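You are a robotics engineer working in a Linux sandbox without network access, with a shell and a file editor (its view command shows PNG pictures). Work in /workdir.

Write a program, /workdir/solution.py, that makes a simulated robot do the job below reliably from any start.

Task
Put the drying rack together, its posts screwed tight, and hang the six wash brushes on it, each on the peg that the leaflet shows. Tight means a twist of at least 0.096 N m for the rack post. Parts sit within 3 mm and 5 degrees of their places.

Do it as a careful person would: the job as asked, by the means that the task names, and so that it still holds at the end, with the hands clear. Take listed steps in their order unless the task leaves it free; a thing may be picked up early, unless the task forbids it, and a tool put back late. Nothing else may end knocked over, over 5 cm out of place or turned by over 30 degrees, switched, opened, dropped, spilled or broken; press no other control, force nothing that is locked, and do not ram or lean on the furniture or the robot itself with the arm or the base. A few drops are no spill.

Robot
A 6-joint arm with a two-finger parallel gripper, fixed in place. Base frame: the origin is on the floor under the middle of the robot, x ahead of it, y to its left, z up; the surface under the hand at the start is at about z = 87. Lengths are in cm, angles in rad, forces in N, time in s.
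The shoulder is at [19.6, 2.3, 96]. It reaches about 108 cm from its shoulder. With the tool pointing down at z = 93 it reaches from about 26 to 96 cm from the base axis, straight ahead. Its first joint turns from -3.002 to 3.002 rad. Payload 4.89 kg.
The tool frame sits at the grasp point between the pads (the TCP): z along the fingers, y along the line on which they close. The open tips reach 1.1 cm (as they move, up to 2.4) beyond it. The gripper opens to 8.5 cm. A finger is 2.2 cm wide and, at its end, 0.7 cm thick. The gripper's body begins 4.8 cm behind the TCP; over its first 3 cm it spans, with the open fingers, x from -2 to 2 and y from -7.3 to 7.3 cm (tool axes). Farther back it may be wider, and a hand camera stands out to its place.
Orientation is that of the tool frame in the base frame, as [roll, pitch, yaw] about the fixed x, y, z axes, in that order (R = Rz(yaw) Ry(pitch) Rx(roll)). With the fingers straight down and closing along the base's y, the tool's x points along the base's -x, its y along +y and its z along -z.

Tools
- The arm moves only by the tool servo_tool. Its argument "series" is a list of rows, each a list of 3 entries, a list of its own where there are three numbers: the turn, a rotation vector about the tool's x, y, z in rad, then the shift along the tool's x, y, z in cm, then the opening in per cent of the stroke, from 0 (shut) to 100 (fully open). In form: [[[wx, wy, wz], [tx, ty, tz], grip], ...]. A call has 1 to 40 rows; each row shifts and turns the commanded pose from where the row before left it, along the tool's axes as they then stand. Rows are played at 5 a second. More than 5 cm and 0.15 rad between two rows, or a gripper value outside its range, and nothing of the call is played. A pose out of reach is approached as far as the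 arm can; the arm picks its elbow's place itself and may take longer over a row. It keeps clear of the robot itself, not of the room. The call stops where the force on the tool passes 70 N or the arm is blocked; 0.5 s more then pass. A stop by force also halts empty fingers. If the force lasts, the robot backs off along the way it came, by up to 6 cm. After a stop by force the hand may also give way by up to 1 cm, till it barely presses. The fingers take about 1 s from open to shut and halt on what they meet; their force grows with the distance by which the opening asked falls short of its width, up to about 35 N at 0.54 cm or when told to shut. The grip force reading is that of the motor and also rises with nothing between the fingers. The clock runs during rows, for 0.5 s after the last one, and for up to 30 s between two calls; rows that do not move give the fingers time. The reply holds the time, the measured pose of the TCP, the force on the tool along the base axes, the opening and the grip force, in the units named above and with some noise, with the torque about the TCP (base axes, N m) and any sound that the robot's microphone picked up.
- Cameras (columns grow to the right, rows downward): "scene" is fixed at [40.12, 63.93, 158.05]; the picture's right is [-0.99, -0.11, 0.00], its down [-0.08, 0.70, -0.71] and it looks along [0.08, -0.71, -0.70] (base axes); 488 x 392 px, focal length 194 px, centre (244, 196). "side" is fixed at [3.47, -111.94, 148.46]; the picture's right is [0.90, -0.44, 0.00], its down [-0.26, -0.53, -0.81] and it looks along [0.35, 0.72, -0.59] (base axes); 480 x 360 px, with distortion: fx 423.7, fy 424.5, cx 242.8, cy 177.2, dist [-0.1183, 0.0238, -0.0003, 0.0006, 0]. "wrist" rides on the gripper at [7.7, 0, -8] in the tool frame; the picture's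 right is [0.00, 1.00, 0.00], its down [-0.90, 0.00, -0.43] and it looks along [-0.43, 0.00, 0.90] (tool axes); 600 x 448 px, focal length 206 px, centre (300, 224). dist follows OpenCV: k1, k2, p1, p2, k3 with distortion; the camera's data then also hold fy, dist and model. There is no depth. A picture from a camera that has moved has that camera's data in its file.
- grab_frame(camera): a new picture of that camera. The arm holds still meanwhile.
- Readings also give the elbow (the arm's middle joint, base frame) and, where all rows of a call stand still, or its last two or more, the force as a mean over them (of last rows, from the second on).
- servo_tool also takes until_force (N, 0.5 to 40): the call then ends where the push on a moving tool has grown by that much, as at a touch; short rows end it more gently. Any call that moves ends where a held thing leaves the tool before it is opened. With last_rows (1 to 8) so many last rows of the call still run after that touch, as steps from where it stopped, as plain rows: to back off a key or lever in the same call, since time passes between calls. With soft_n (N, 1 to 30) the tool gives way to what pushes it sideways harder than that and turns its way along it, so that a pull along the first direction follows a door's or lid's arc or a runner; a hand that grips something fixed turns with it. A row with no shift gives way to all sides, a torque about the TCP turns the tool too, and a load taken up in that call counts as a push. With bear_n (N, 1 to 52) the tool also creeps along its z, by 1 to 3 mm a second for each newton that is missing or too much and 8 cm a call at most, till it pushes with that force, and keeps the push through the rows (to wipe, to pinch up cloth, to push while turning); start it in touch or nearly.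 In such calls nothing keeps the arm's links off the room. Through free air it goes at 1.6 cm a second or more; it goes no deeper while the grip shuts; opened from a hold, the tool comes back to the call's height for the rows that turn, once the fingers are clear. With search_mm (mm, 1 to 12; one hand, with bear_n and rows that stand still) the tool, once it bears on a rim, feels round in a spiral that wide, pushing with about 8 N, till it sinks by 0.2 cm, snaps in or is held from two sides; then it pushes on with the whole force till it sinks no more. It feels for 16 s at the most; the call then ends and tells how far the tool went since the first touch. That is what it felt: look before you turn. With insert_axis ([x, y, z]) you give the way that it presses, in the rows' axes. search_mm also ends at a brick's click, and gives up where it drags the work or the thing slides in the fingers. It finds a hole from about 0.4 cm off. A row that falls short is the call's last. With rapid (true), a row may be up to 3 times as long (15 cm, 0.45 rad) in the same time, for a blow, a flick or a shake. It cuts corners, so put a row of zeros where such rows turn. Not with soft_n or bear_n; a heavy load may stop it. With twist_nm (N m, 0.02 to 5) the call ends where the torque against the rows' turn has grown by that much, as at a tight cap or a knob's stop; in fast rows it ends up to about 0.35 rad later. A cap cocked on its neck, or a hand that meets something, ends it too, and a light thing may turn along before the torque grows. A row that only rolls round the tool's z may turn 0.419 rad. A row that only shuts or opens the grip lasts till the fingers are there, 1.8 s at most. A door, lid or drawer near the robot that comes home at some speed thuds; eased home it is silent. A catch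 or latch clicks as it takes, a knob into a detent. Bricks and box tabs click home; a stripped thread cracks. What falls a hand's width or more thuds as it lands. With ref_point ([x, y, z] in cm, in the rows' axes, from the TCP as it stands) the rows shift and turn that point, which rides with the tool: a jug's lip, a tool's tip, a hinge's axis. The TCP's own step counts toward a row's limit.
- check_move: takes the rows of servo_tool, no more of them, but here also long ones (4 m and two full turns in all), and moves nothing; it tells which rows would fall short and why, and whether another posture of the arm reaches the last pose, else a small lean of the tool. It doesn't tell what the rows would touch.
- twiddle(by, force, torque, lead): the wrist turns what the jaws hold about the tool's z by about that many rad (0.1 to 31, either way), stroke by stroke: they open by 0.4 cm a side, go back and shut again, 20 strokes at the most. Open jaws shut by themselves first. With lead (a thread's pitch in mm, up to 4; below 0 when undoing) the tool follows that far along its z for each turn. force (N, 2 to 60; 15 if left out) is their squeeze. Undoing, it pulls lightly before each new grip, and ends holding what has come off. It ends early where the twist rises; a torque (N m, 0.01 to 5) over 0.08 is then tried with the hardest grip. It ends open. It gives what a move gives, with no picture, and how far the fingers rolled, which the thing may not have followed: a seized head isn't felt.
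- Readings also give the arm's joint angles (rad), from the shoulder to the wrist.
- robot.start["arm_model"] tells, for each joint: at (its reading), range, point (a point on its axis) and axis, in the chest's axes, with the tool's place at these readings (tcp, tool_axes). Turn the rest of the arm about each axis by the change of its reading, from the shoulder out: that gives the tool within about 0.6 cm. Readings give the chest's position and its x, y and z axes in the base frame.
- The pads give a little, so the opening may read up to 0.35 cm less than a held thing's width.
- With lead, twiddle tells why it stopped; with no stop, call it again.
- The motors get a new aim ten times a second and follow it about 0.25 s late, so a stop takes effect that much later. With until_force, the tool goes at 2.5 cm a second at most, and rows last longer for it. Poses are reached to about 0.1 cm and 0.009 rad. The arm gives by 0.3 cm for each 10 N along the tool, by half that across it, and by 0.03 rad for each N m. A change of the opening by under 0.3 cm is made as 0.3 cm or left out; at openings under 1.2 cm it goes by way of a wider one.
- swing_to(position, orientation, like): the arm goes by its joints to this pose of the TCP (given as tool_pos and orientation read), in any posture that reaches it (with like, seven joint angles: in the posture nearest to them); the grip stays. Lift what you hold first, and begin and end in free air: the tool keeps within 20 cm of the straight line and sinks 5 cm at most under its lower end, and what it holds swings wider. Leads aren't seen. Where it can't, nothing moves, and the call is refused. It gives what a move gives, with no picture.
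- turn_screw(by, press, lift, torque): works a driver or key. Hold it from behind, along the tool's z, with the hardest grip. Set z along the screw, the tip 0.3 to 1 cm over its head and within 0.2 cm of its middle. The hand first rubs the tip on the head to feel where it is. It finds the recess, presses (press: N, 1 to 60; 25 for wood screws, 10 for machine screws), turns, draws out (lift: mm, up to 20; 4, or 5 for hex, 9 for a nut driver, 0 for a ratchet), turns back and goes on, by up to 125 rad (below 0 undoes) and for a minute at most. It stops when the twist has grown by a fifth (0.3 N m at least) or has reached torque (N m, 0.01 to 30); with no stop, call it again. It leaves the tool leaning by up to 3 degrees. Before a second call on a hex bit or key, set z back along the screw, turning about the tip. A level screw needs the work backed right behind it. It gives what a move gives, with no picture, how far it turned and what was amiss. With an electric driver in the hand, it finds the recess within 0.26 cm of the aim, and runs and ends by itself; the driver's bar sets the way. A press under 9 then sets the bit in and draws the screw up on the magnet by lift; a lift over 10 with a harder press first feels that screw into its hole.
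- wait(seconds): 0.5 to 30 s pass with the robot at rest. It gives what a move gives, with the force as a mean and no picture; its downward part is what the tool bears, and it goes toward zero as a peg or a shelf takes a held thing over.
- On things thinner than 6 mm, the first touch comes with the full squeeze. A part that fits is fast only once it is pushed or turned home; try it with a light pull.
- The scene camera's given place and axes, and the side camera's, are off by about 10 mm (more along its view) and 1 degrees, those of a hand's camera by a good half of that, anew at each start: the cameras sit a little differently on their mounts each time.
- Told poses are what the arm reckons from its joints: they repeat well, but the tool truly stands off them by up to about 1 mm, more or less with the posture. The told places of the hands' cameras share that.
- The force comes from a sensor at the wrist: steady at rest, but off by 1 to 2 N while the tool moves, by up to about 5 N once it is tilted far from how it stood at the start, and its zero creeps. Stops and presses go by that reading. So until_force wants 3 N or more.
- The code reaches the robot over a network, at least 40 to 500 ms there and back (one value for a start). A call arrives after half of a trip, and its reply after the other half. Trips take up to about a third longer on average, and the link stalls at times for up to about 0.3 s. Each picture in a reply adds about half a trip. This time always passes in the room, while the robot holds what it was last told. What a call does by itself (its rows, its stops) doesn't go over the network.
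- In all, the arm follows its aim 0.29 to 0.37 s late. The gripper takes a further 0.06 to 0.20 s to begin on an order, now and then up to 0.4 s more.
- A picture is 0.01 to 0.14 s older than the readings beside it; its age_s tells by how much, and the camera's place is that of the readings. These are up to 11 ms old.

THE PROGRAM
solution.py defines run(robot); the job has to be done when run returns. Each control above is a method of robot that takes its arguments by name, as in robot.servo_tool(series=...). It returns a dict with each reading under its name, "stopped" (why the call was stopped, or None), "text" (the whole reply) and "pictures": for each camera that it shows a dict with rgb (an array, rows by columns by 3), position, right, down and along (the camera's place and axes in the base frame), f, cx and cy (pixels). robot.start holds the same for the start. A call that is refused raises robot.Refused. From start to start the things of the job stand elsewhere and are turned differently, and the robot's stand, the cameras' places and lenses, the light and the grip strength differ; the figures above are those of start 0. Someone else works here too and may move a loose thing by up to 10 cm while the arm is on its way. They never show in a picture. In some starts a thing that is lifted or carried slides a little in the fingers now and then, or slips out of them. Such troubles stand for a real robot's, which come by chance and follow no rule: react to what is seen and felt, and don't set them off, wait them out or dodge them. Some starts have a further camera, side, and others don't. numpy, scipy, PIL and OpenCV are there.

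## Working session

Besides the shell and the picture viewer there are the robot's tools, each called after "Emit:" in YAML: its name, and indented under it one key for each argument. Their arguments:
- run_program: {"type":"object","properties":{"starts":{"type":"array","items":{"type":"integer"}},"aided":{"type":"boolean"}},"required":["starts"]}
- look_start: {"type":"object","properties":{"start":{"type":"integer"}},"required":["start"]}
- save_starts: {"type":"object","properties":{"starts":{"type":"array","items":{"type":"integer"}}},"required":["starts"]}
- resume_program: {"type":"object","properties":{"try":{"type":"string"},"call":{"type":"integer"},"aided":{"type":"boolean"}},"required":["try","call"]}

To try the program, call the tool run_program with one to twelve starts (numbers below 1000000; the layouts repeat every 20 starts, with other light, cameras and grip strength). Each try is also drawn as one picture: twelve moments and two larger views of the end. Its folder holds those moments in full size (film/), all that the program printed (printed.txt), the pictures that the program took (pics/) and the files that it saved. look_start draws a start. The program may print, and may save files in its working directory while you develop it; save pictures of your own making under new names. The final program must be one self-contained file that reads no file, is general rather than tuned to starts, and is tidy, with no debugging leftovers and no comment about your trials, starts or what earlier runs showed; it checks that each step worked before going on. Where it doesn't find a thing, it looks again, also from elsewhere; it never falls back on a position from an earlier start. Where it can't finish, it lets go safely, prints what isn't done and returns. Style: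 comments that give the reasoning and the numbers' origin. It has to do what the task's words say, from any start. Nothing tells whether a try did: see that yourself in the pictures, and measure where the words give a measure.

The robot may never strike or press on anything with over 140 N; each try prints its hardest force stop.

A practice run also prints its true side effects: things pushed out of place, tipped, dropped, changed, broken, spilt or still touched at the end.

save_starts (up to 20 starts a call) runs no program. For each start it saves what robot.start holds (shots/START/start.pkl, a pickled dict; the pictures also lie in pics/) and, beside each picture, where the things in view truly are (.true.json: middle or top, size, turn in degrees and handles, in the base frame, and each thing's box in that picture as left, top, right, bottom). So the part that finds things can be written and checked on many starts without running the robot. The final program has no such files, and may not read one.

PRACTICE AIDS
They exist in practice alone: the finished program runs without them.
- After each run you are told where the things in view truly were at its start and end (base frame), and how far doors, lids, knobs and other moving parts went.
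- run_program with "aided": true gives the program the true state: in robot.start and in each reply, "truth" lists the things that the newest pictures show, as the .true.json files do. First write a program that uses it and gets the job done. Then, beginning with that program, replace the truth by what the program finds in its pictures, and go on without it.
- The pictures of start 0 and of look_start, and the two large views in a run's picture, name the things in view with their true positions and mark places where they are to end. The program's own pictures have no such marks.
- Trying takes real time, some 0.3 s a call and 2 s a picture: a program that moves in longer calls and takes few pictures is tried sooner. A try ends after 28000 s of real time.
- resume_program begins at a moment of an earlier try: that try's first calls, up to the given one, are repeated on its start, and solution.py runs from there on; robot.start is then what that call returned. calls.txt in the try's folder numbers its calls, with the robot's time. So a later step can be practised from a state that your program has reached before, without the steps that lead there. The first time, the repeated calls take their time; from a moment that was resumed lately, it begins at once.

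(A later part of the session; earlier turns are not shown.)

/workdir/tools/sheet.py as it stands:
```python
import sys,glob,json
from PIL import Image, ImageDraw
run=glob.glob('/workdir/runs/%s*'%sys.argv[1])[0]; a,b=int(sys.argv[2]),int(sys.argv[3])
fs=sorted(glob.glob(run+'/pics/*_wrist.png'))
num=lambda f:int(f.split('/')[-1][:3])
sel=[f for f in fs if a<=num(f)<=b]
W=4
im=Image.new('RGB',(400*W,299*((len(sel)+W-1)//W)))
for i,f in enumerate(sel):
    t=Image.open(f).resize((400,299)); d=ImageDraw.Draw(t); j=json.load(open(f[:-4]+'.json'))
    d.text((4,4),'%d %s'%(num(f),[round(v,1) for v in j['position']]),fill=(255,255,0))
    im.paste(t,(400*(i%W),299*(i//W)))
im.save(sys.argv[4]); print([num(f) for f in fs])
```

View /workdir/runs/067_start441/film.png

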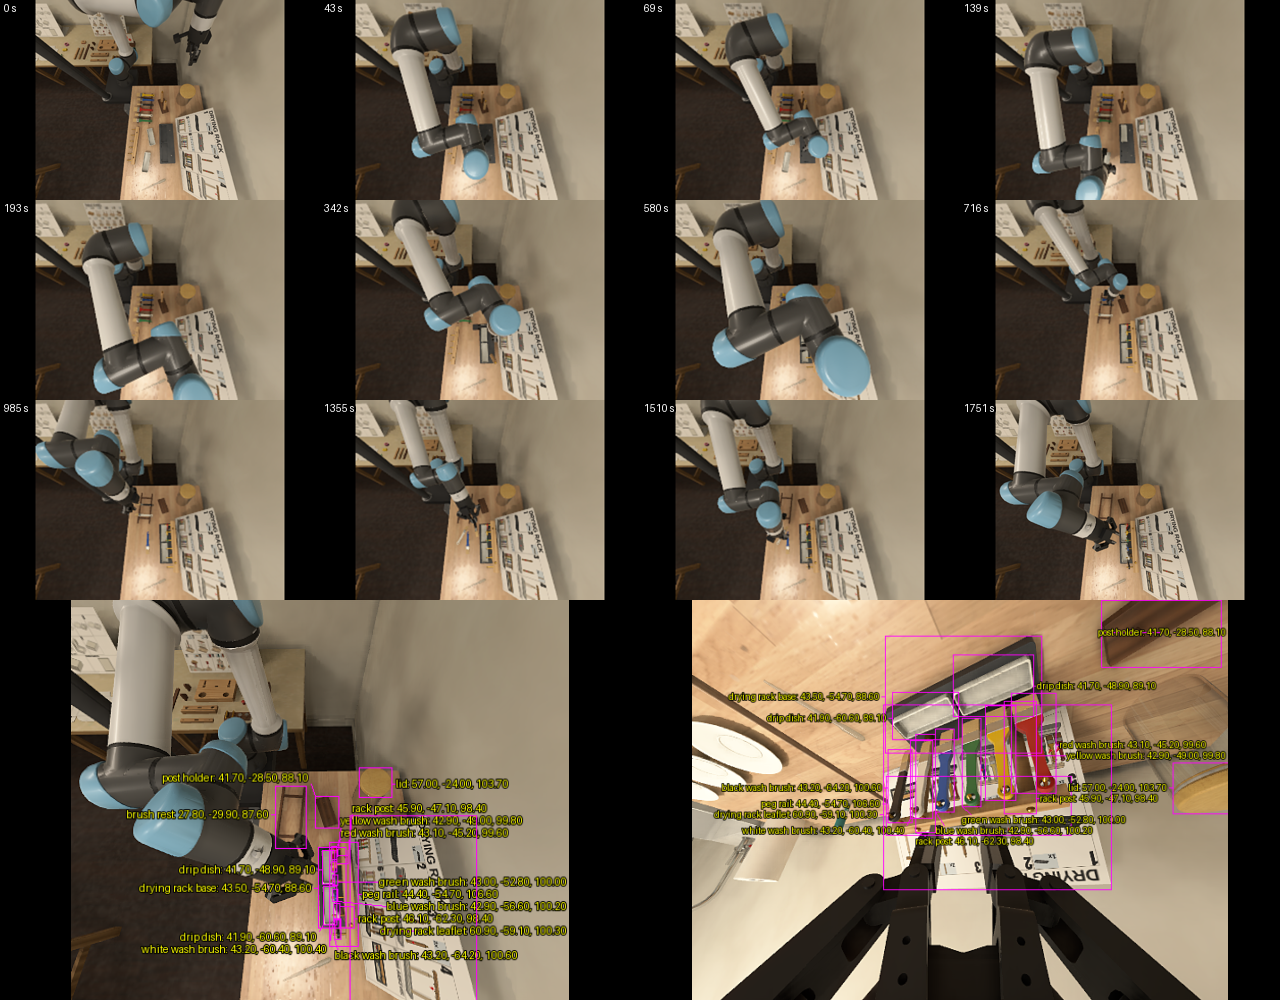

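View /workdir/runs/067_start443/film.png

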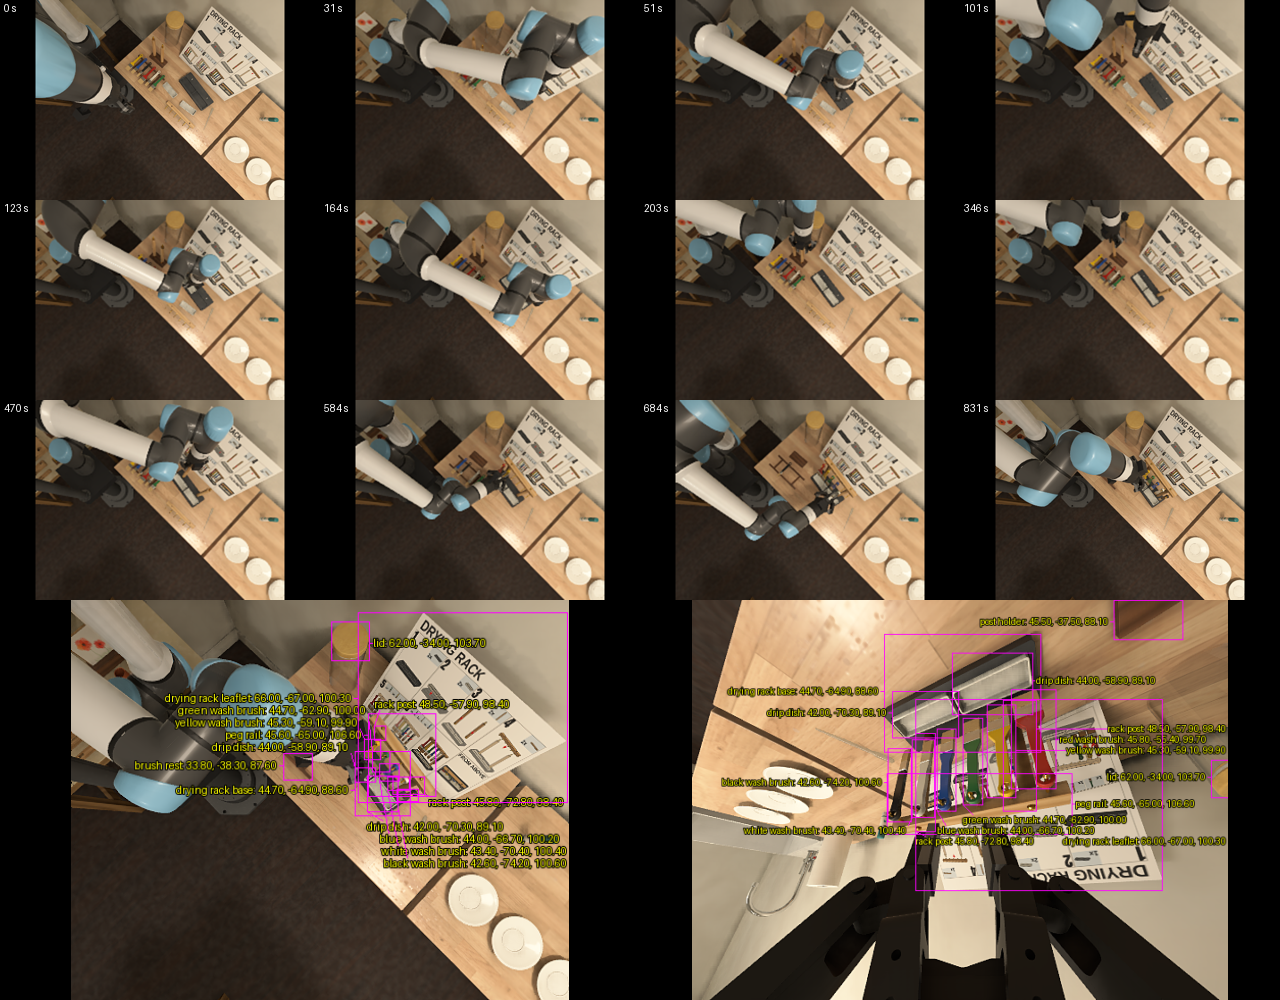

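```bash
cd /workdir && python3 tools/sheet.py 067_start441 224 290 my/s441.png >/dev/null; sed -n 1,60p tools/log.py; grep -n "class Fit" -A32 src/c_vision.py
```

```text
from dev import *
L=load('a_geom','b_arm','c_vision','c_search','d_parts','e_room','f_bench','g_job'); globals().update(L)
class Fake:
    def __init__(s,start): s.start=start
def open_log(run,start=None):
    import re
    run=glob.glob('/workdir/runs/%s*'%run)[0]
    G=pickle.load(open(run+'/log.pkl','rb'))
    n=int(re.search(r'start(\d+)',run).group(1))%20
    job=Job(Fake(pickle.load(open('/workdir/shots/%d/start.pkl'%n,'rb'))))
    job.lens=Lens(G[0]['told']); job.G=G
    if int(run.split('/')[-1][:3])<=18:
        D=shift(z=-.05)
        for g in G:
            g['desk']=D@g['desk']; st=[]
            for k,(T,lost,seat) in enumerate(g['state']):
                if T is not None and seat is None and k!=g['held']: T=D@T
                if seat is not None: seat=shift(z=-.05 if k>=6 else .05)@seat
                st.append((T,lost,seat))
            g['state']=st
    return job
def view_of(job,n):
    g=job.G[n]
    v=View(dict(rgb=cv2.imdecode(g['jpg'],1),f=g['f'],cx=g['centre'][0]+.5,cy=g['centre'][1]+.5),g['hand'],g['width'],job.lens); v.n=n; v.truth=g['truth']
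    return v
def restore(job,n):
    g=job.G[n]
    job.lens.mount=g['mount']; job.lens.doubt_px=g['doubt_px']; job.desk=g['desk']; job.fixtures=list(g['fixtures'])
    for t,(T,lost,seat) in zip(job.things,g['state']): t.T,t.lost,t.seat=T,lost,seat
    job.held=job.things[g['held']] if g['held'] is not None else None; job.hold=g['hold']
    if g['grip']:
        job.grip=Grip((0,0,0),1,1); vars(job.grip).update(g['grip'])
    job.arm.T=g['hand'].copy(); job.arm.aim=g['hand'].copy(); job.arm.width=g['width']
    return view_of(job,n)
def show(job,v,things,**k):
    return draw(L,v.behind([]),[],**k) if not things else _show(job,v,things,**k)
def _show(job,view,things,k=3,pad=20,label=None,gamma=1,crop=True):
    im=cv2.resize(np.clip(255*(view.rgb[:,:,::-1]/255)**gamma,0,255).astype(np.uint8),None,fx=k,fy=k,interpolation=cv2.INTER_CUBIC); allp=[]
    for th in things:
        th,T=th if isinstance(th,tuple) else (th,th.T)
        v=view.behind(job.blocks(th,*[o for o in job.things if o.lost]))
        t=Trace(th.part.edges,T,v,3)
        if not t.count: continue
        o,s=t.nearest(0.7); allp.append(t.uv)
        for p,oo,ss in zip(t.uv,o,s):
            cv2.circle(im,tuple(np.rint(((p+0.5)*k-0.5)*8).astype(int)),7,(0,255,0) if abs(oo)<0.6 and ss>0.3 else (255,0,255),-1,cv2.LINE_AA,3)
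    if crop and allp:
        p=np.vstack(allp); a=np.maximum(p.min(0)-pad,0).astype(int)*k; b=(p.max(0)+pad).astype(int)*k
        im=im[a[1]:b[1],a[0]:b[0]].copy()
    cv2.putText(im,label or 'v%d'%view.n,(5,18),0,.55,(0,255,255),2)
    return im
295:class Fit:
296-    """A part's pose, the share of its edges that is found there, and how many points were in view and found."""
297-
298-    def __init__(self, T, support=0.0, count=0, hits=0.0):
299-        self.T, self.support, self.count, self.hits = T, support, count, hits
300-        self.sureness = np.zeros((6, 6))  # the inverse covariance of a step from T
301-        self.likeness = 1.0  # how well the colour agrees
302-
303-    @property
304-    def score(self):
305-        return self.support * min(self.count / 60, 1)
306-
307-    @property
308-    def good(self):
309-        """A thing is still there if its edges are: they score 0.5 to 0.9, and grain, shadows or
310-        other things under 0.45."""
311-        return self.score > 0.47
312-
313-    @property
314-    def merit(self):
315-        """In a search the colour counts as well."""
316-        return self.score * min(self.likeness / 0.55, 1)
317-
318-
319-def fit(pairs, T, doubt):
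320-    """Fit a part to pairs of edges and a view. `doubt` is how far off T may be, in each of its six freedoms."""
321-    doubt = np.asarray(doubt, float)
322-    start, random = T, np.random.default_rng(0)
323-    # A random search, narrowing round its best tries, gets past the neighbouring edges that
324-    # would trap a descent.
325-    for scale in (1.0, 0.3):
326-        probe = traces(pairs, T, 1.0)
327-        if not probe:
```

View /workdir/my/s441.png

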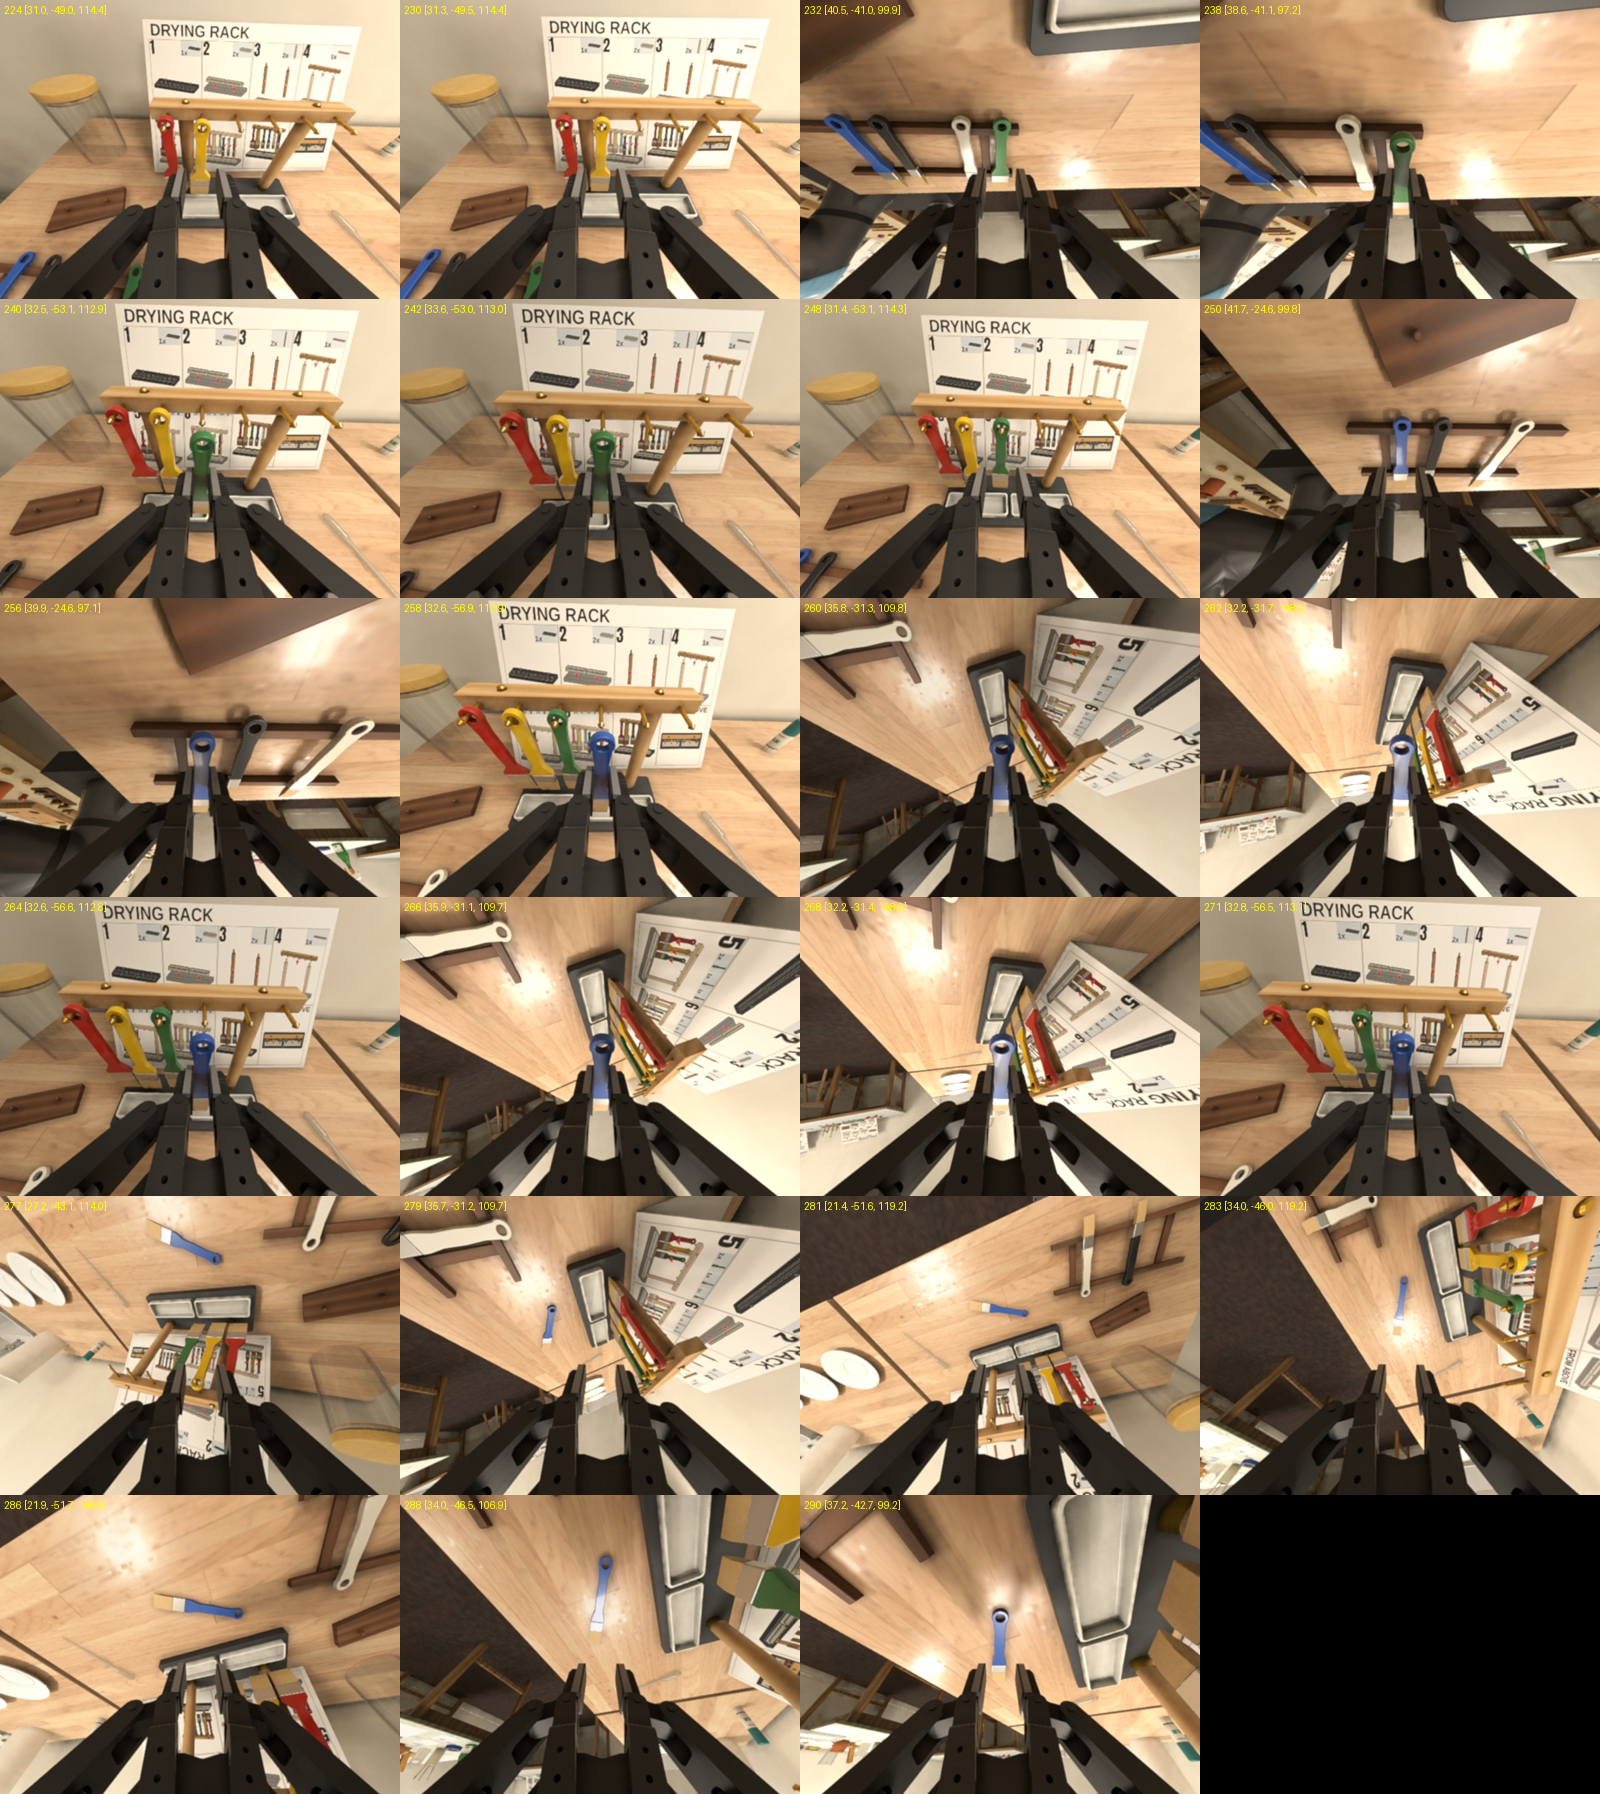

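```bash
cd /workdir && ./dev.sh && cat src/x_dev.py && sed -n 150,395p src/c_vision.py
```

```text
import pickle, time as _time
np.set_printoptions(precision=3, suppress=True, linewidth=220)
LOG = []; NOTES = []
def _dev():
    global run
    calls = [0]
    class Spy:
        def __init__(self, robot):
            self._r = robot; self.start = robot.start; self.Refused = robot.Refused
        def __getattr__(self, name):
            f = getattr(self._r, name)
            def g(**k):
                r = f(**k); calls[0] += 1
                if r.get('truth') is not None: Spy.truth = r['truth']
                if name == 'grab_frame': Spy.raw = np.asarray(r['pictures']['wrist']['rgb']).astype(np.uint8)
                if name != 'grab_frame':
                    odd = [(a, str(b)[:120]) for a, b in r.items() if not a.startswith('stopped') and a not in ('text','pictures','truth','time','tool_pos','orientation','contact_force','ft_torque','grip_width','finger_force','joint angles','elbow','chest position','chest axes',"joints allow a turn about the tool's z of") and 'mean' not in a]
                    print('    #%d %s t%.0f' % (calls[0], name[:5], r['time']), len(k.get('series', [])), {a: b for a, b in k.items() if a not in ('series', 'insert_axis')} or '', r['tool_pos'], 'F', r['contact_force'], 'w', r['grip_width'], (r.get('stopped') or '')[:70], odd or '')
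                return r
            return g
    Spy.truth = None
    snap, measure, attempt, offset = Bench.snap, Bench.measure, Job.attempt, Job.offset
    def snap2(self):
        v = snap(self); v.n = len(LOG); v.truth = Spy.truth
        LOG.append(dict(call=calls[0], jpg=cv2.imencode('.png', Spy.raw)[1], f=v.f, centre=v.centre, hand=v.hand, width=v.width, truth=Spy.truth, mount=self.lens.mount, told=self.lens.told,
                        state=[(t.T, t.lost, t.seat) for t in self.things], desk=self.desk, fixtures=list(self.fixtures), held=self.things.index(self.held) if self.held else None, hold=self.hold,
                        grip=vars(self.grip) if self.grip else None, doubt_px=self.lens.doubt_px))
        print('    #%d view %d' % (calls[0], v.n))
        return v
    def measure2(self, thing, T, views, doubt, pivot=None):
        f = measure(self, thing, T, views, doubt, pivot)
        if not quiet[0]:
            print('      fit %s v%s s%.2f l%.2f n%d' % (thing.part.name, [v.n for v in views], f.support, f.likeness, f.count), 'step', step_between(T, f.T), 'mid', apply(f.T, thing.part.middle))
        return f
    quiet = [0]
    def hush(name):
        old = getattr(Bench, name)
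        def new(self, *a, **k):
            quiet[0] += 1; t0 = _time.process_time()
            try: r = old(self, *a, **k)
            finally: quiet[0] -= 1
            rs = r if isinstance(r, list) else [r]
            print('      %s %s cpu %.1f' % (name, a[0].part.name if name == 'spot' else '', _time.process_time() - t0), *['[%s s%.2f l%.2f n%d]' % (f.T[:3, 3].round(1), f.support, f.likeness, f.count) for f in rs[:3] if f.T is not None])
            return r
        setattr(Bench, name, new)
    hush('spot'); hush('sight_base')
    def attempt2(self, name, *step):
        print('==', name, '#%d' % calls[0], 'cpu %.0f' % _time.process_time())
        def spy(*a):
            try: step[0](*a)
            except Trouble as t: NOTES.append('#%d %s: %s' % (calls[0], name, t)); raise
        r = attempt(self, name, spy, *step[1:])
        if name.startswith('find') and self.lens: print('   mount', step_between(self.lens.told, self.lens.mount), 'desk', self.desk[:3, 3], np.degrees(heading(self.desk)))
        return r
    def offset2(self, host, seat):
        o = offset(self, host, seat); print('      offset', o); return o
    Bench.snap, Bench.measure, Job.attempt, Job.offset = snap2, measure2, attempt2, offset2
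    plain = run
    def run(robot):
        try: plain(Spy(robot))
        finally:
            pickle.dump(LOG, open('log.pkl', 'wb')); print(' ' * 1900); print('\n'.join(NOTES)); print('cpu %.0f' % _time.process_time())
_dev()
        self.place, self.way, self.top, self.side = (self.table[:, i:i + 3] for i in (0, 3, 6, 9))
        self.radius = self.table[:, 12]

    def where(self, keep):
        return Edges(self.table[keep])


def outline(corners, z, up=1, side=0.0, closed=True, pitch=0.2):
    """Edge points of a counter-clockwise outline on a face at height z that looks up or down."""
    corners = np.asarray(corners, float)
    if closed:
        corners = np.vstack([corners, corners[:1]])
    run = np.r_[0, np.cumsum(norm(np.diff(corners, axis=0), axis=1))]
    count = max(int(round(run[-1] / pitch)), 1)
    at = (np.arange(count) + 0.5) * run[-1] / count
    piece = np.searchsorted(run, at) - 1
    way = unit(corners[piece + 1] - corners[piece])
    table = np.zeros((count, 13))
    table[:, :2] = corners[piece] + way * (at - run[piece])[:, None]
    table[:, 2], table[:, 3:5], table[:, 8] = z, way, up
    table[:, 9], table[:, 10] = way[:, 1] * side, -way[:, 0] * side
    return table


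def prism(corners, low, high, **options):
    return np.vstack([outline(corners, high, 1, high - low, **options),
                      outline(corners, low, -1, high - low, **options)])


def rod(start, end, radius, end_radius=None, pitch=0.2):
    start, end = np.asarray(start, float), np.asarray(end, float)
    count = max(int(round(norm(end - start) / pitch)), 1)
    at = (np.arange(count) + 0.5) / count
    table = np.zeros((count, 13))
    table[:, :3] = start + at[:, None] * (end - start)
    table[:, 3:6] = unit(end - start)
    table[:, 12] = radius + at * ((radius if end_radius is None else end_radius) - radius)
    other = table.copy()
    other[:, 12] *= -1
    return np.vstack([table, other])


def moved(T, table):
    out = table.copy()
    out[:, :3] = apply(T, table[:, :3])
    for i in (3, 6, 9):
        out[:, i:i + 3] = table[:, i:i + 3] @ T[:3, :3].T
    return out


def arc(x, y, radius, start=0.0, end=2 * np.pi, count=24):
    angles = np.linspace(start, end, count + 1)
    return np.c_[x + radius * np.cos(angles), y + radius * np.sin(angles)]


def circle(x, y, radius):
    return arc(x, y, radius)[:-1]


def oblong(length, width, radius=0.0, x=0.0, y=0.0):
    return np.vstack([arc(x + i * (length / 2 - radius), y + j * (width / 2 - radius), radius,
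                          k * np.pi / 2, (k + 1) * np.pi / 2, 6 if radius else 0)
                      for k, (i, j) in enumerate(((1, 1), (-1, 1), (-1, -1), (1, -1)))])


PROFILE_STEP = 0.5  # pixels between samples across an edge


class Trace:
    """A part's visible edges as one view would show them, and the contrast found across them."""

    def __init__(self, edges, T, view, reach):
        eye = apply(inv(T), view.camera[:3, 3])
        sight = eye - edges.place
        distance = norm(sight, axis=1)
        across = np.cross(edges.way, unit(sight))
        slant = norm(across, axis=1)
        ratio = np.clip(edges.radius / np.maximum(distance * slant, 1e-6), -1, 1)
        toward = np.cross(unit(across), edges.way)
        points = edges.place + edges.radius[:, None] * (
            unit(across) * np.sqrt(1 - ratio ** 2)[:, None] + toward * ratio[:, None])
        top_seen = (sight * edges.top).sum(1) > 0.1 * distance
        side_px = view.f * (sight * edges.side).sum(1) / distance ** 2
        # Two edges under 2 px apart blur into one, which lies on neither of them.
        crease = np.where(top_seen, (side_px < 0.4) | (side_px > 2.0), side_px > 2.0)
        seen = np.where(edges.radius != 0, slant > 0.25, crease & (slant > 0.1))
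        self.seen = seen & view.shows(apply(T, points))
        self.count = int(self.seen.sum())
        if not self.count:
            return
        points, way = points[self.seen], edges.way[self.seen]
        self.uv = view.pixels(apply(T, points))
        along = unit(view.pixels(apply(T, points + 0.01 * way)) - self.uv)
        self.normal = np.c_[along[:, 1], -along[:, 0]]

        # Pixels across the edge for each step of the part.
        to_camera = inv(view.camera) @ T
        q = apply(to_camera, points)
        slope = view.f / q[:, 2:] * np.c_[self.normal, -(self.normal * q[:, :2]).sum(1) / q[:, 2]]
        slope = slope @ to_camera[:3, :3]
        self.by_part = np.c_[slope, np.cross(points, slope)]

        self.half = int(np.ceil(reach / PROFILE_STEP)) + 2
        offsets = np.arange(-self.half, self.half + 1) * PROFILE_STEP
        line = self.uv[:, None] + offsets[None, :, None] * self.normal[:, None]
        colour = sum(view.sample(line + k * along[:, None]) for k in (-1, 0, 1)) / 3
        change = gaussian_filter1d(colour, 1.2, axis=1, order=1, mode="nearest") / PROFILE_STEP
        # Shadows change brightness alone, so a change of hue counts for more.
        grey = change.mean(2, keepdims=True)
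        self.slope = norm(grey + 2.0 * (change - grey), axis=2) / np.sqrt(3)
        light = gaussian_filter1d(colour.mean(2), 5.0, axis=1, mode="nearest")
        contrast = self.slope / (light + 25.0)
        usable = view.sample(line, view.free()) > 0
        self.strength = usable * contrast ** 2 / (contrast ** 2 + 0.03 ** 2)
        self.peak = np.zeros_like(usable)
        self.peak[:, 1:-1] = ((self.slope[:, 1:-1] >= self.slope[:, :-2])
                              & (self.slope[:, 1:-1] > self.slope[:, 2:]))

    def nearest(self, spread):
        """For each point the offset in pixels of the likeliest edge, and that edge's strength."""
        offsets = np.arange(-self.half, self.half + 1) * PROFILE_STEP
        merit = self.peak * self.strength * np.sqrt(self.slope) * np.exp(-0.5 * (offsets / spread) ** 2)
        best = np.clip(merit.argmax(1), 1, len(offsets) - 2)
        rows = np.arange(self.count)
        before, at, after = (self.slope[rows, best + k] for k in (-1, 0, 1))
        fine = np.clip(0.5 * (before - after) / np.minimum(before - 2 * at + after, -1e-6), -1, 1)
        return offsets[best] + fine * PROFILE_STEP, self.strength[rows, best] * self.peak[rows, best]

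    def merit(self, steps, blur):
        """How much edge the points would lie on after each of these steps of the part."""
        ridge = maximum_filter1d(self.peak * self.strength, 1 + 2 * int(blur / PROFILE_STEP / 2), axis=1)
        ridge = gaussian_filter1d(ridge, max(blur / PROFILE_STEP / 2, 1.0), axis=1)
        index = np.rint(steps @ self.by_part.T / PROFILE_STEP).astype(int) + self.half
        return ridge[np.arange(self.count), np.clip(index, 0, 2 * self.half)].sum(1)


def traces(pairs, T, reach):
    found = (Trace(edges, T, view, reach) for edges, view in pairs)
    return [trace for trace in found if trace.count]


def weights(offset, strength, spread):
    return strength / (1 + (offset / (0.5 * spread)) ** 2) ** 2


class Fit:
    """A part's pose, the share of its edges that is found there, and how many points were in view and found."""

    def __init__(self, T, support=0.0, count=0, hits=0.0):
        self.T, self.support, self.count, self.hits = T, support, count, hits
        self.sureness = np.zeros((6, 6))  # the inverse covariance of a step from T
        self.likeness = 1.0  # how well the colour agrees

    @property
    def score(self):
        return self.support * min(self.count / 60, 1)

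    @property
    def good(self):
        """A thing is still there if its edges are: they score 0.5 to 0.9, and grain, shadows or
        other things under 0.45."""
        return self.score > 0.47

    @property
    def merit(self):
        """In a search the colour counts as well."""
        return self.score * min(self.likeness / 0.55, 1)


def fit(pairs, T, doubt):
    """Fit a part to pairs of edges and a view. `doubt` is how far off T may be, in each of its six freedoms."""
    doubt = np.asarray(doubt, float)
    start, random = T, np.random.default_rng(0)
    # A random search, narrowing round its best tries, gets past the neighbouring edges that
    # would trap a descent.
    for scale in (1.0, 0.3):
        probe = traces(pairs, T, 1.0)
        if not probe:
            return Fit(start)
        swing = np.percentile(np.concatenate([norm(t.by_part * doubt, axis=1) for t in probe]), 80) * scale
        if swing < 0.5:
            break
        found, steps = traces(pairs, T, min(2 * swing + 2, 60)), np.zeros((1, 6))
        for width in (1.0, 0.4, 0.2, 0.1):
            tries = np.repeat(steps, 1200 // len(steps), axis=0)
            steps = np.vstack([steps, tries + random.uniform(-1, 1, tries.shape) * doubt * scale * width])
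            steps = np.clip(steps, -1.2 * doubt * scale, 1.2 * doubt * scale)
            merit = sum(t.merit(steps, 0.25 * swing * width) for t in found)
            steps = steps[np.argsort(1.5 * ((steps / np.maximum(doubt, 1e-6)) ** 2).sum(1) - merit)[:40]]
        T = T @ nudge(steps[0])
    for spread in (1.5, 1.0, 1.0, 0.7, 0.7):
        stiff = np.diag(1 / np.maximum(doubt, 1e-5) ** 2)
        normal, right = stiff.copy(), -stiff @ step_between(start, T)
        for trace in traces(pairs, T, 3.0):
            offset, strength = trace.nearest(spread)
            w = weights(offset, strength, spread) / 0.5 ** 2
            normal += trace.by_part.T @ (trace.by_part * w[:, None])
            right += trace.by_part.T @ (w * offset)
        T = T @ nudge(np.linalg.solve(normal, right))
    found = rate(pairs, T)
    found.sureness = normal - stiff
    return found


def rate(pairs, T):
    """A long part that has moved along itself still matches its long edges. So the share of all
    edges that are found is averaged with that of the edges across the worst direction."""
    found = traces(pairs, T, 3.0)
    if not found:
        return Fit(T)
    offset, strength = (np.concatenate(column) for column in zip(*(trace.nearest(0.7) for trace in found)))
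    hit = strength * np.exp(-0.5 * (offset / 0.6) ** 2)
    across, few = unit(np.vstack([trace.by_part[:, :3] for trace in found])), 4 * np.eye(3)
    worst = eigh(across.T * hit @ across + few * hit.mean(), across.T @ across + few)[0][0]
    return Fit(T, (hit.mean() + worst) / 2, len(hit), hit.sum())


def calibrate(lens, T, sightings, height_doubt=10.0):
    """Find the camera's true place on the hand from sightings, pairs of a view and a fit, of a
    thing that lies level near T. With the right mount they all tell of the same pose.

    Returns that pose and the number of sightings that agree with it.
    """
    # The arm's own errors, 0.04 cm and 0.002 rad, bound what one view can tell.
    floor = np.diag(np.repeat([0.04, 0.002], 3) ** 2)
    roots = [np.linalg.cholesky(inv(inv(found.sureness + 1e-3 * np.eye(6)) + floor)).T for _, found in sightings]
    seen = [(view.hand, inv(view.camera) @ found.T, root) for (view, found), root in zip(sightings, roots)]

    def placed(p):
        return shift(*p[6:9]) @ T @ spin(Z, p[9])

    def misfit(p):
        mount = lens.mount @ nudge(p[:6])
        # The told place is good to about 0.8 cm and 0.012 rad.
        told = np.r_[step_between(lens.told, mount) / np.repeat([0.8, 0.012], 3), p[8] / height_doubt]
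        return np.concatenate([told] + [root @ step_between(sighted, inv(hand @ mount) @ placed(p))
                                        for hand, sighted, root in seen])

    p = least_squares(misfit, np.zeros(10), x_scale="jac").x
    p = least_squares(misfit, p, x_scale="jac", loss="cauchy", f_scale=2.0).x
    agreeing = int((norm(misfit(p)[7:].reshape(-1, 6), axis=1) < 6).sum())
    lens.mount = lens.mount @ nudge(p[:6])
    return placed(p), agreeing
```

Emit:
run_program:
  starts: [441]
  aided: true

```text
start 441: the program ran to its end; ended at 825 s after 301 calls; force stops 0; side effects: none; picture: runs/068_start441/film.png
truly, at the start (base frame, cm): drying rack base middle [43.5, -54.7, 88.6], turned -89.0 degrees; drip dish middle [32.7, -51.1, 87.8], turned -77.0 degrees; drip dish middle [30.1, -66.1, 87.8], turned -98.0 degrees; peg rail middle [20.7, -55.8, 87.8], turned -94.0 degrees; red wash brush middle [26.5, -31.8, 88.5], turned -94.0 degrees; yellow wash brush middle [27.6, -19.6, 88.5], turned -94.0 degrees; green wash brush middle [26.3, -40.0, 88.5], turned -94.0 degrees; blue wash brush middle [27.7, -23.7, 88.5], turned -94.0 degrees; white wash brush middle [27.0, -36.0, 88.5], turned -94.0 degrees; black wash brush middle [27.8, -27.8, 88.5], turned -94.0 degrees; rack post middle [40.7, -25.4, 97.6], turned -73.0 degrees; rack post middle [42.6, -31.5, 97.6], turned -73.0 degrees; lid middle [57.0, -24.0, 103.7], turned 180.0 degrees; glass storage jar middle [57.0, -24.0, 95.2], turned 180.0 degrees; post holder middle [41.7, -28.5, 88.1], turned -73.0 degrees
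truly, at the end (base frame, cm): drying rack base middle [43.5, -54.7, 88.6], turned -89.0 degrees; drip dish middle [41.7, -49.0, 89.1], turned -89.0 degrees; drip dish middle [41.9, -60.6, 89.1], turned -89.0 degrees; peg rail middle [44.4, -54.7, 106.6], turned -89.0 degrees; red wash brush middle [42.8, -45.3, 99.6], turned -89.0 degrees; yellow wash brush middle [42.8, -49.0, 99.8], turned -89.0 degrees; green wash brush middle [42.8, -52.8, 100.0], turned -89.0 degrees; blue wash brush middle [42.9, -56.6, 100.2], turned -89.0 degrees; white wash brush middle [43.2, -60.4, 100.4], turned -89.0 degrees; black wash brush middle [43.1, -64.2, 100.7], turned -89.0 degrees; rack post middle [45.8, -47.1, 98.4], turned 113.0 degrees; rack post middle [46.1, -62.3, 98.4], turned 115.0 degrees; drying rack leaflet middle [60.9, -59.1, 100.3], turned -87.0 degrees; brush rest middle [27.8, -29.9, 87.6], turned -94.0 degrees; post holder middle [41.7, -28.4, 88.1], turned -73.0 degrees; lid middle [57.0, -24.0, 103.7], turned 180.0 degrees
truly, parts that move: art cupboard drawer slides from 0 (shut) to 445 (open) mm: 0 at the start, 0 to 0 on the way, 0 at the end
 -0.002 -0.005 -0.003] mid [ 43.011 -60.52  100.626]
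      fit white brush v[91] s0.62 l0.92 n266 step [-0.007  0.002 -0.049  0.019 -0.002  0.002] mid [ 43.183 -60.495 100.421]
      fit black brush v[90] s0.67 l0.70 n188 step [-0.139 -0.022 -0.179 -0.001  0.007 -0.008] mid [ 43.311 -64.263 100.49 ]
      fit black brush v[91] s0.57 l0.46 n239 step [ 0.02  -0.259 -0.227  0.009  0.011 -0.009] mid [ 43.34  -64.494 100.649]
The rack is built, and the brushes hang on it.
                                                                                                                                                                                                                                                                                                                                                                                                                                                                                                                                                                                                                                                                                                                                                                                                                                                                                                                                                                                                                                                                                                                                                                                                                                                                                                                                                                                                                                                                                                                                                                                                                                                                                                                                                                                                                                                                                                                                                                            
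#53 right dish: the fingers shut to 3.6 cm on the dish
#217 blue brush: the blue brush can't be made out in the fingers
cpu 86
```

```bash
cd /workdir && grep -n "^==" runs/068_start441/printed.txt | head -40; awk '/^== red brush/{c++} c==1' runs/068_start441/printed.txt | grep -E "^==|fit (base|rail)|view" | cut -c1-150 | head -130
```

```text
1:== find the desk #0 cpu 1
37:== survey #24 cpu 11
56:== turn the base #30 cpu 32
57:== left dish #30 cpu 32
120:== right dish #47 cpu 35
222:== draw the base near #80 cpu 45
223:== right post #80 cpu 45
307:== left post #105 cpu 48
386:== rail #128 cpu 52
451:== red brush #147 cpu 56
515:== yellow brush #167 cpu 60
576:== green brush #184 cpu 63
638:== blue brush #202 cpu 67
767:== white brush #243 cpu 75
840:== black brush #268 cpu 78
901:== black brush #285 cpu 81
908:== white brush #287 cpu 81
915:== blue brush #289 cpu 82
922:== green brush #291 cpu 82
929:== yellow brush #293 cpu 83
936:== red brush #295 cpu 83
943:== inspect #297 cpu 84
== red brush #147 cpu 56
    #151 view 45
    #156 view 46
    #158 view 47
      fit base v[47] s0.70 l0.95 n879 step [ 0.007 -0.272  0.056 -0.002  0.004  0.005] mid [ 43.334 -54.755  88.615]
      fit rail v[47] s0.64 l0.81 n550 step [ 0.022 -0.037  0.018  0.008 -0.001 -0.   ] mid [ 44.171 -54.831 106.619]
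    #160 view 48
      fit base v[48] s0.70 l0.94 n832 step [ 0.005 -0.288  0.025 -0.003  0.005  0.005] mid [ 43.32  -54.755  88.584]
      fit rail v[48] s0.61 l0.82 n511 step [ 0.01  -0.021  0.013  0.002 -0.001 -0.   ] mid [ 44.2   -54.835 106.586]
    #167 view 49
      fit base v[49] s0.70 l0.93 n921 step [ 0.036 -0.265  0.066 -0.001  0.005  0.005] mid [ 43.339 -54.785  88.625]
      fit rail v[49] s0.66 l0.74 n582 step [ 0.006 -0.019 -0.003 -0.004 -0.001  0.001] mid [ 44.177 -54.864 106.621]
== yellow brush #167 cpu 60
    #169 view 50
    #174 view 51
    #176 view 52
      fit base v[52] s0.72 l0.90 n925 step [ 0.091 -0.283  0.054 -0.002  0.003  0.005] mid [ 43.324 -54.838  88.613]
      fit rail v[52] s0.66 l0.77 n596 step [-0.005 -0.035  0.007  0.001 -0.    -0.001] mid [ 44.163 -54.869 106.612]
    #178 view 53
      fit base v[53] s0.71 l0.93 n887 step [ 0.09  -0.249  0.059 -0.001  0.003  0.005] mid [ 43.356 -54.836  88.618]
      fit rail v[53] s0.68 l0.78 n573 step [-0.003 -0.042  0.008 -0.001  0.    -0.   ] mid [ 44.173 -54.869 106.622]
    #184 view 54
      fit base v[54] s0.67 l0.91 n897 step [ 0.027 -0.28   0.108 -0.002  0.003  0.003] mid [ 43.326 -54.773  88.667]
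      fit rail v[54] s0.68 l0.72 n572 step [ 0.018 -0.017  0.012  0.02  -0.001  0.001] mid [ 44.176 -54.831 106.641]
== green brush #184 cpu 63
    #186 view 55
    #191 view 56
    #193 view 57
      fit base v[57] s0.69 l0.95 n852 step [ 0.059 -0.277  0.081 -0.     0.003  0.005] mid [ 43.327 -54.805  88.64 ]
      fit rail v[57] s0.66 l0.76 n571 step [-0.003 -0.014  0.009  0.002 -0.    -0.   ] mid [ 44.144 -54.841 106.628]
    #195 view 58
      fit base v[58] s0.69 l0.74 n810 step [ 0.06  -0.256  0.077 -0.     0.003  0.005] mid [ 43.348 -54.807  88.636]
      fit rail v[58] s0.68 l0.78 n554 step [ 0.012 -0.019  0.007  0.003  0.    -0.001] mid [ 44.158 -54.86  106.618]
    #202 view 59
      fit base v[59] s0.71 l0.90 n827 step [ 0.09  -0.252  0.053 -0.002  0.002  0.005] mid [ 43.355 -54.834  88.612]
      fit rail v[59] s0.65 l0.73 n542 step [ 0.006 -0.021  0.007  0.004  0.001 -0.   ] mid [ 44.19  -54.862 106.589]
== blue brush #202 cpu 67
    #204 view 60
    #209 view 61
    #211 view 62
      fit base v[62] s0.70 l0.93 n717 step [ 0.059 -0.282  0.092 -0.001  0.002  0.003] mid [ 43.324 -54.805  88.65 ]
      fit rail v[62] s0.66 l0.77 n526 step [ 0.003 -0.026  0.006  0.002  0.    -0.002] mid [ 44.141 -54.832 106.627]
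    #213 view 63
    #219 view 64
    #221 view 65
    #223 view 66
    #225 view 67
    #227 view 68
    #232 view 69
    #234 view 70
      fit base v[70] s0.69 l0.92 n751 step [ 0.072 -0.302  0.071 -0.002  0.003  0.004] mid [ 43.306 -54.819  88.63 ]
      fit rail v[70] s0.66 l0.75 n543 step [-0.006 -0.     0.001 -0.     0.     0.   ] mid [ 44.171 -54.849 106.604]
    #236 view 71
      fit base v[71] s0.68 l0.91 n701 step [ 0.046 -0.296  0.07  -0.002  0.002  0.003] mid [ 43.311 -54.791  88.629]
      fit rail v[71] s0.66 l0.75 n518 step [-0.001 -0.025  0.004 -0.005  0.    -0.   ] mid [ 44.142 -54.808 106.613]
    #243 view 72
      fit base v[72] s0.69 l0.89 n770 step [ 0.035 -0.281  0.084 -0.     0.003  0.003] mid [ 43.323 -54.783  88.643]
      fit rail v[72] s0.67 l0.71 n514 step [-0.001  0.003  0.004  0.003 -0.     0.   ] mid [ 44.156 -54.829 106.619]
== white brush #243 cpu 75
    #245 view 73
    #250 view 74
    #252 view 75
      fit base v[75] s0.63 l0.83 n488 step [ 0.007 -0.258  0.054  0.001  0.001 -0.004] mid [ 43.344 -54.75   88.612]
      fit rail v[75] s0.69 l0.25 n109 step [ 0.019 -0.017  0.045 -0.002  0.001  0.001] mid [ 44.136 -54.78  106.636]
    #254 view 76
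      fit base v[76] s0.65 l0.83 n429 step [-0.006 -0.255  0.075 -0.001  0.003  0.001] mid [ 43.35  -54.74   88.634]
      fit rail v[76] s0.66 l0.28 n100 step [ 0.01  -0.008  0.027  0.006  0.    -0.   ] mid [ 44.184 -54.789 106.627]
    #261 view 77
      fit base v[77] s0.67 l0.82 n597 step [-0.027 -0.267  0.094 -0.001  0.003 -0.001] mid [ 43.338 -54.72   88.653]
      fit rail v[77] s0.66 l0.25 n157 step [-0.001 -0.02   0.044  0.008  0.     0.   ] mid [ 44.147 -54.772 106.656]
    #268 view 78
      fit base v[78] s0.70 l0.91 n701 step [ 0.014 -0.269  0.106  0.002  0.003  0.005] mid [ 43.33  -54.761  88.664]
      fit rail v[78] s0.72 l0.70 n496 step [ 0.009 -0.011  0.008  0.007  0.    -0.   ] mid [ 44.129 -54.814 106.663]
== black brush #268 cpu 78
    #270 view 79
    #275 view 80
    #277 view 81
      fit base v[81] s0.69 l0.75 n589 step [ 0.059 -0.296  0.097  0.001  0.001  0.002] mid [ 43.306 -54.803  88.656]
      fit rail v[81] s0.67 l0.73 n431 step [-0.016 -0.013  0.007  0.004  0.001 -0.   ] mid [ 44.12  -54.798 106.654]
    #279 view 82
      fit base v[82] s0.65 l0.81 n517 step [ 0.068 -0.252  0.028 -0.002 -0.001  0.   ] mid [ 43.355 -54.809  88.586]
      fit rail v[82] s0.60 l0.71 n381 step [-0.012  0.005  0.004  0.008  0.001 -0.002] mid [ 44.235 -54.774 106.569]
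    #285 view 83
      fit base v[83] s0.68 l0.83 n659 step [ 0.038 -0.231  0.064  0.     0.001 -0.001] mid [ 43.372 -54.781  88.622]
      fit rail v[83] s0.67 l0.73 n437 step [-0.016 -0.015  0.008 -0.001  0.001  0.001] mid [ 44.193 -54.78  106.619]
== black brush #285 cpu 81
    #287 view 84
      fit base v[84] s0.71 l0.84 n660 step [ 0.022 -0.256  0.075  0.     0.003  0.003] mid [ 43.348 -54.768  88.633]
      fit rail v[84] s0.72 l0.73 n434 step [-0.014 -0.008  0.003 -0.001  0.     0.   ] mid [ 44.176 -54.792 106.627]
== white brush #287 cpu 81
    #289 view 85
      fit base v[85] s0.71 l0.74 n671 step [ 0.021 -0.294  0.06  -0.     0.003  0.003] mid [ 43.31  -54.767  88.619]
      fit rail v[85] s0.70 l0.71 n457 step [ 0.    -0.015  0.004 -0.002  0.     0.   ] mid [ 44.136 -54.801 106.615]
== blue brush #289 cpu 82
    #291 view 86
      fit base v[86] s0.69 l0.85 n648 step [ 0.01  -0.232  0.067  0.     0.002 -0.   ] mid [ 43.371 -54.754  88.626]
      fit rail v[86] s0.68 l0.73 n451 step [ 0.013 -0.014  0.009  0.002  0.     0.001] mid [ 44.194 -54.786 106.623]
== green brush #291 cpu 82
    #293 view 87
      fit base v[87] s0.63 l0.91 n639 step [ 0.058 -0.253  0.04  -0.001 -0.001 -0.004] mid [ 43.351 -54.799  88.599]
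      fit rail v[87] s0.65 l0.72 n450 step [ 0.006 -0.016  0.007 -0.001  0.     0.001] mid [ 44.183 -54.789 106.596]
== yellow brush #293 cpu 83
    #295 view 88
      fit base v[88] s0.73 l0.90 n681 step [ 0.075 -0.277  0.047 -0.001  0.001  0.001] mid [ 43.329 -54.819  88.606]
      fit rail v[88] s0.66 l0.75 n454 step [-0.012 -0.012  0.003 -0.001  0.     0.   ] mid [ 44.181 -54.818 106.6  ]
```

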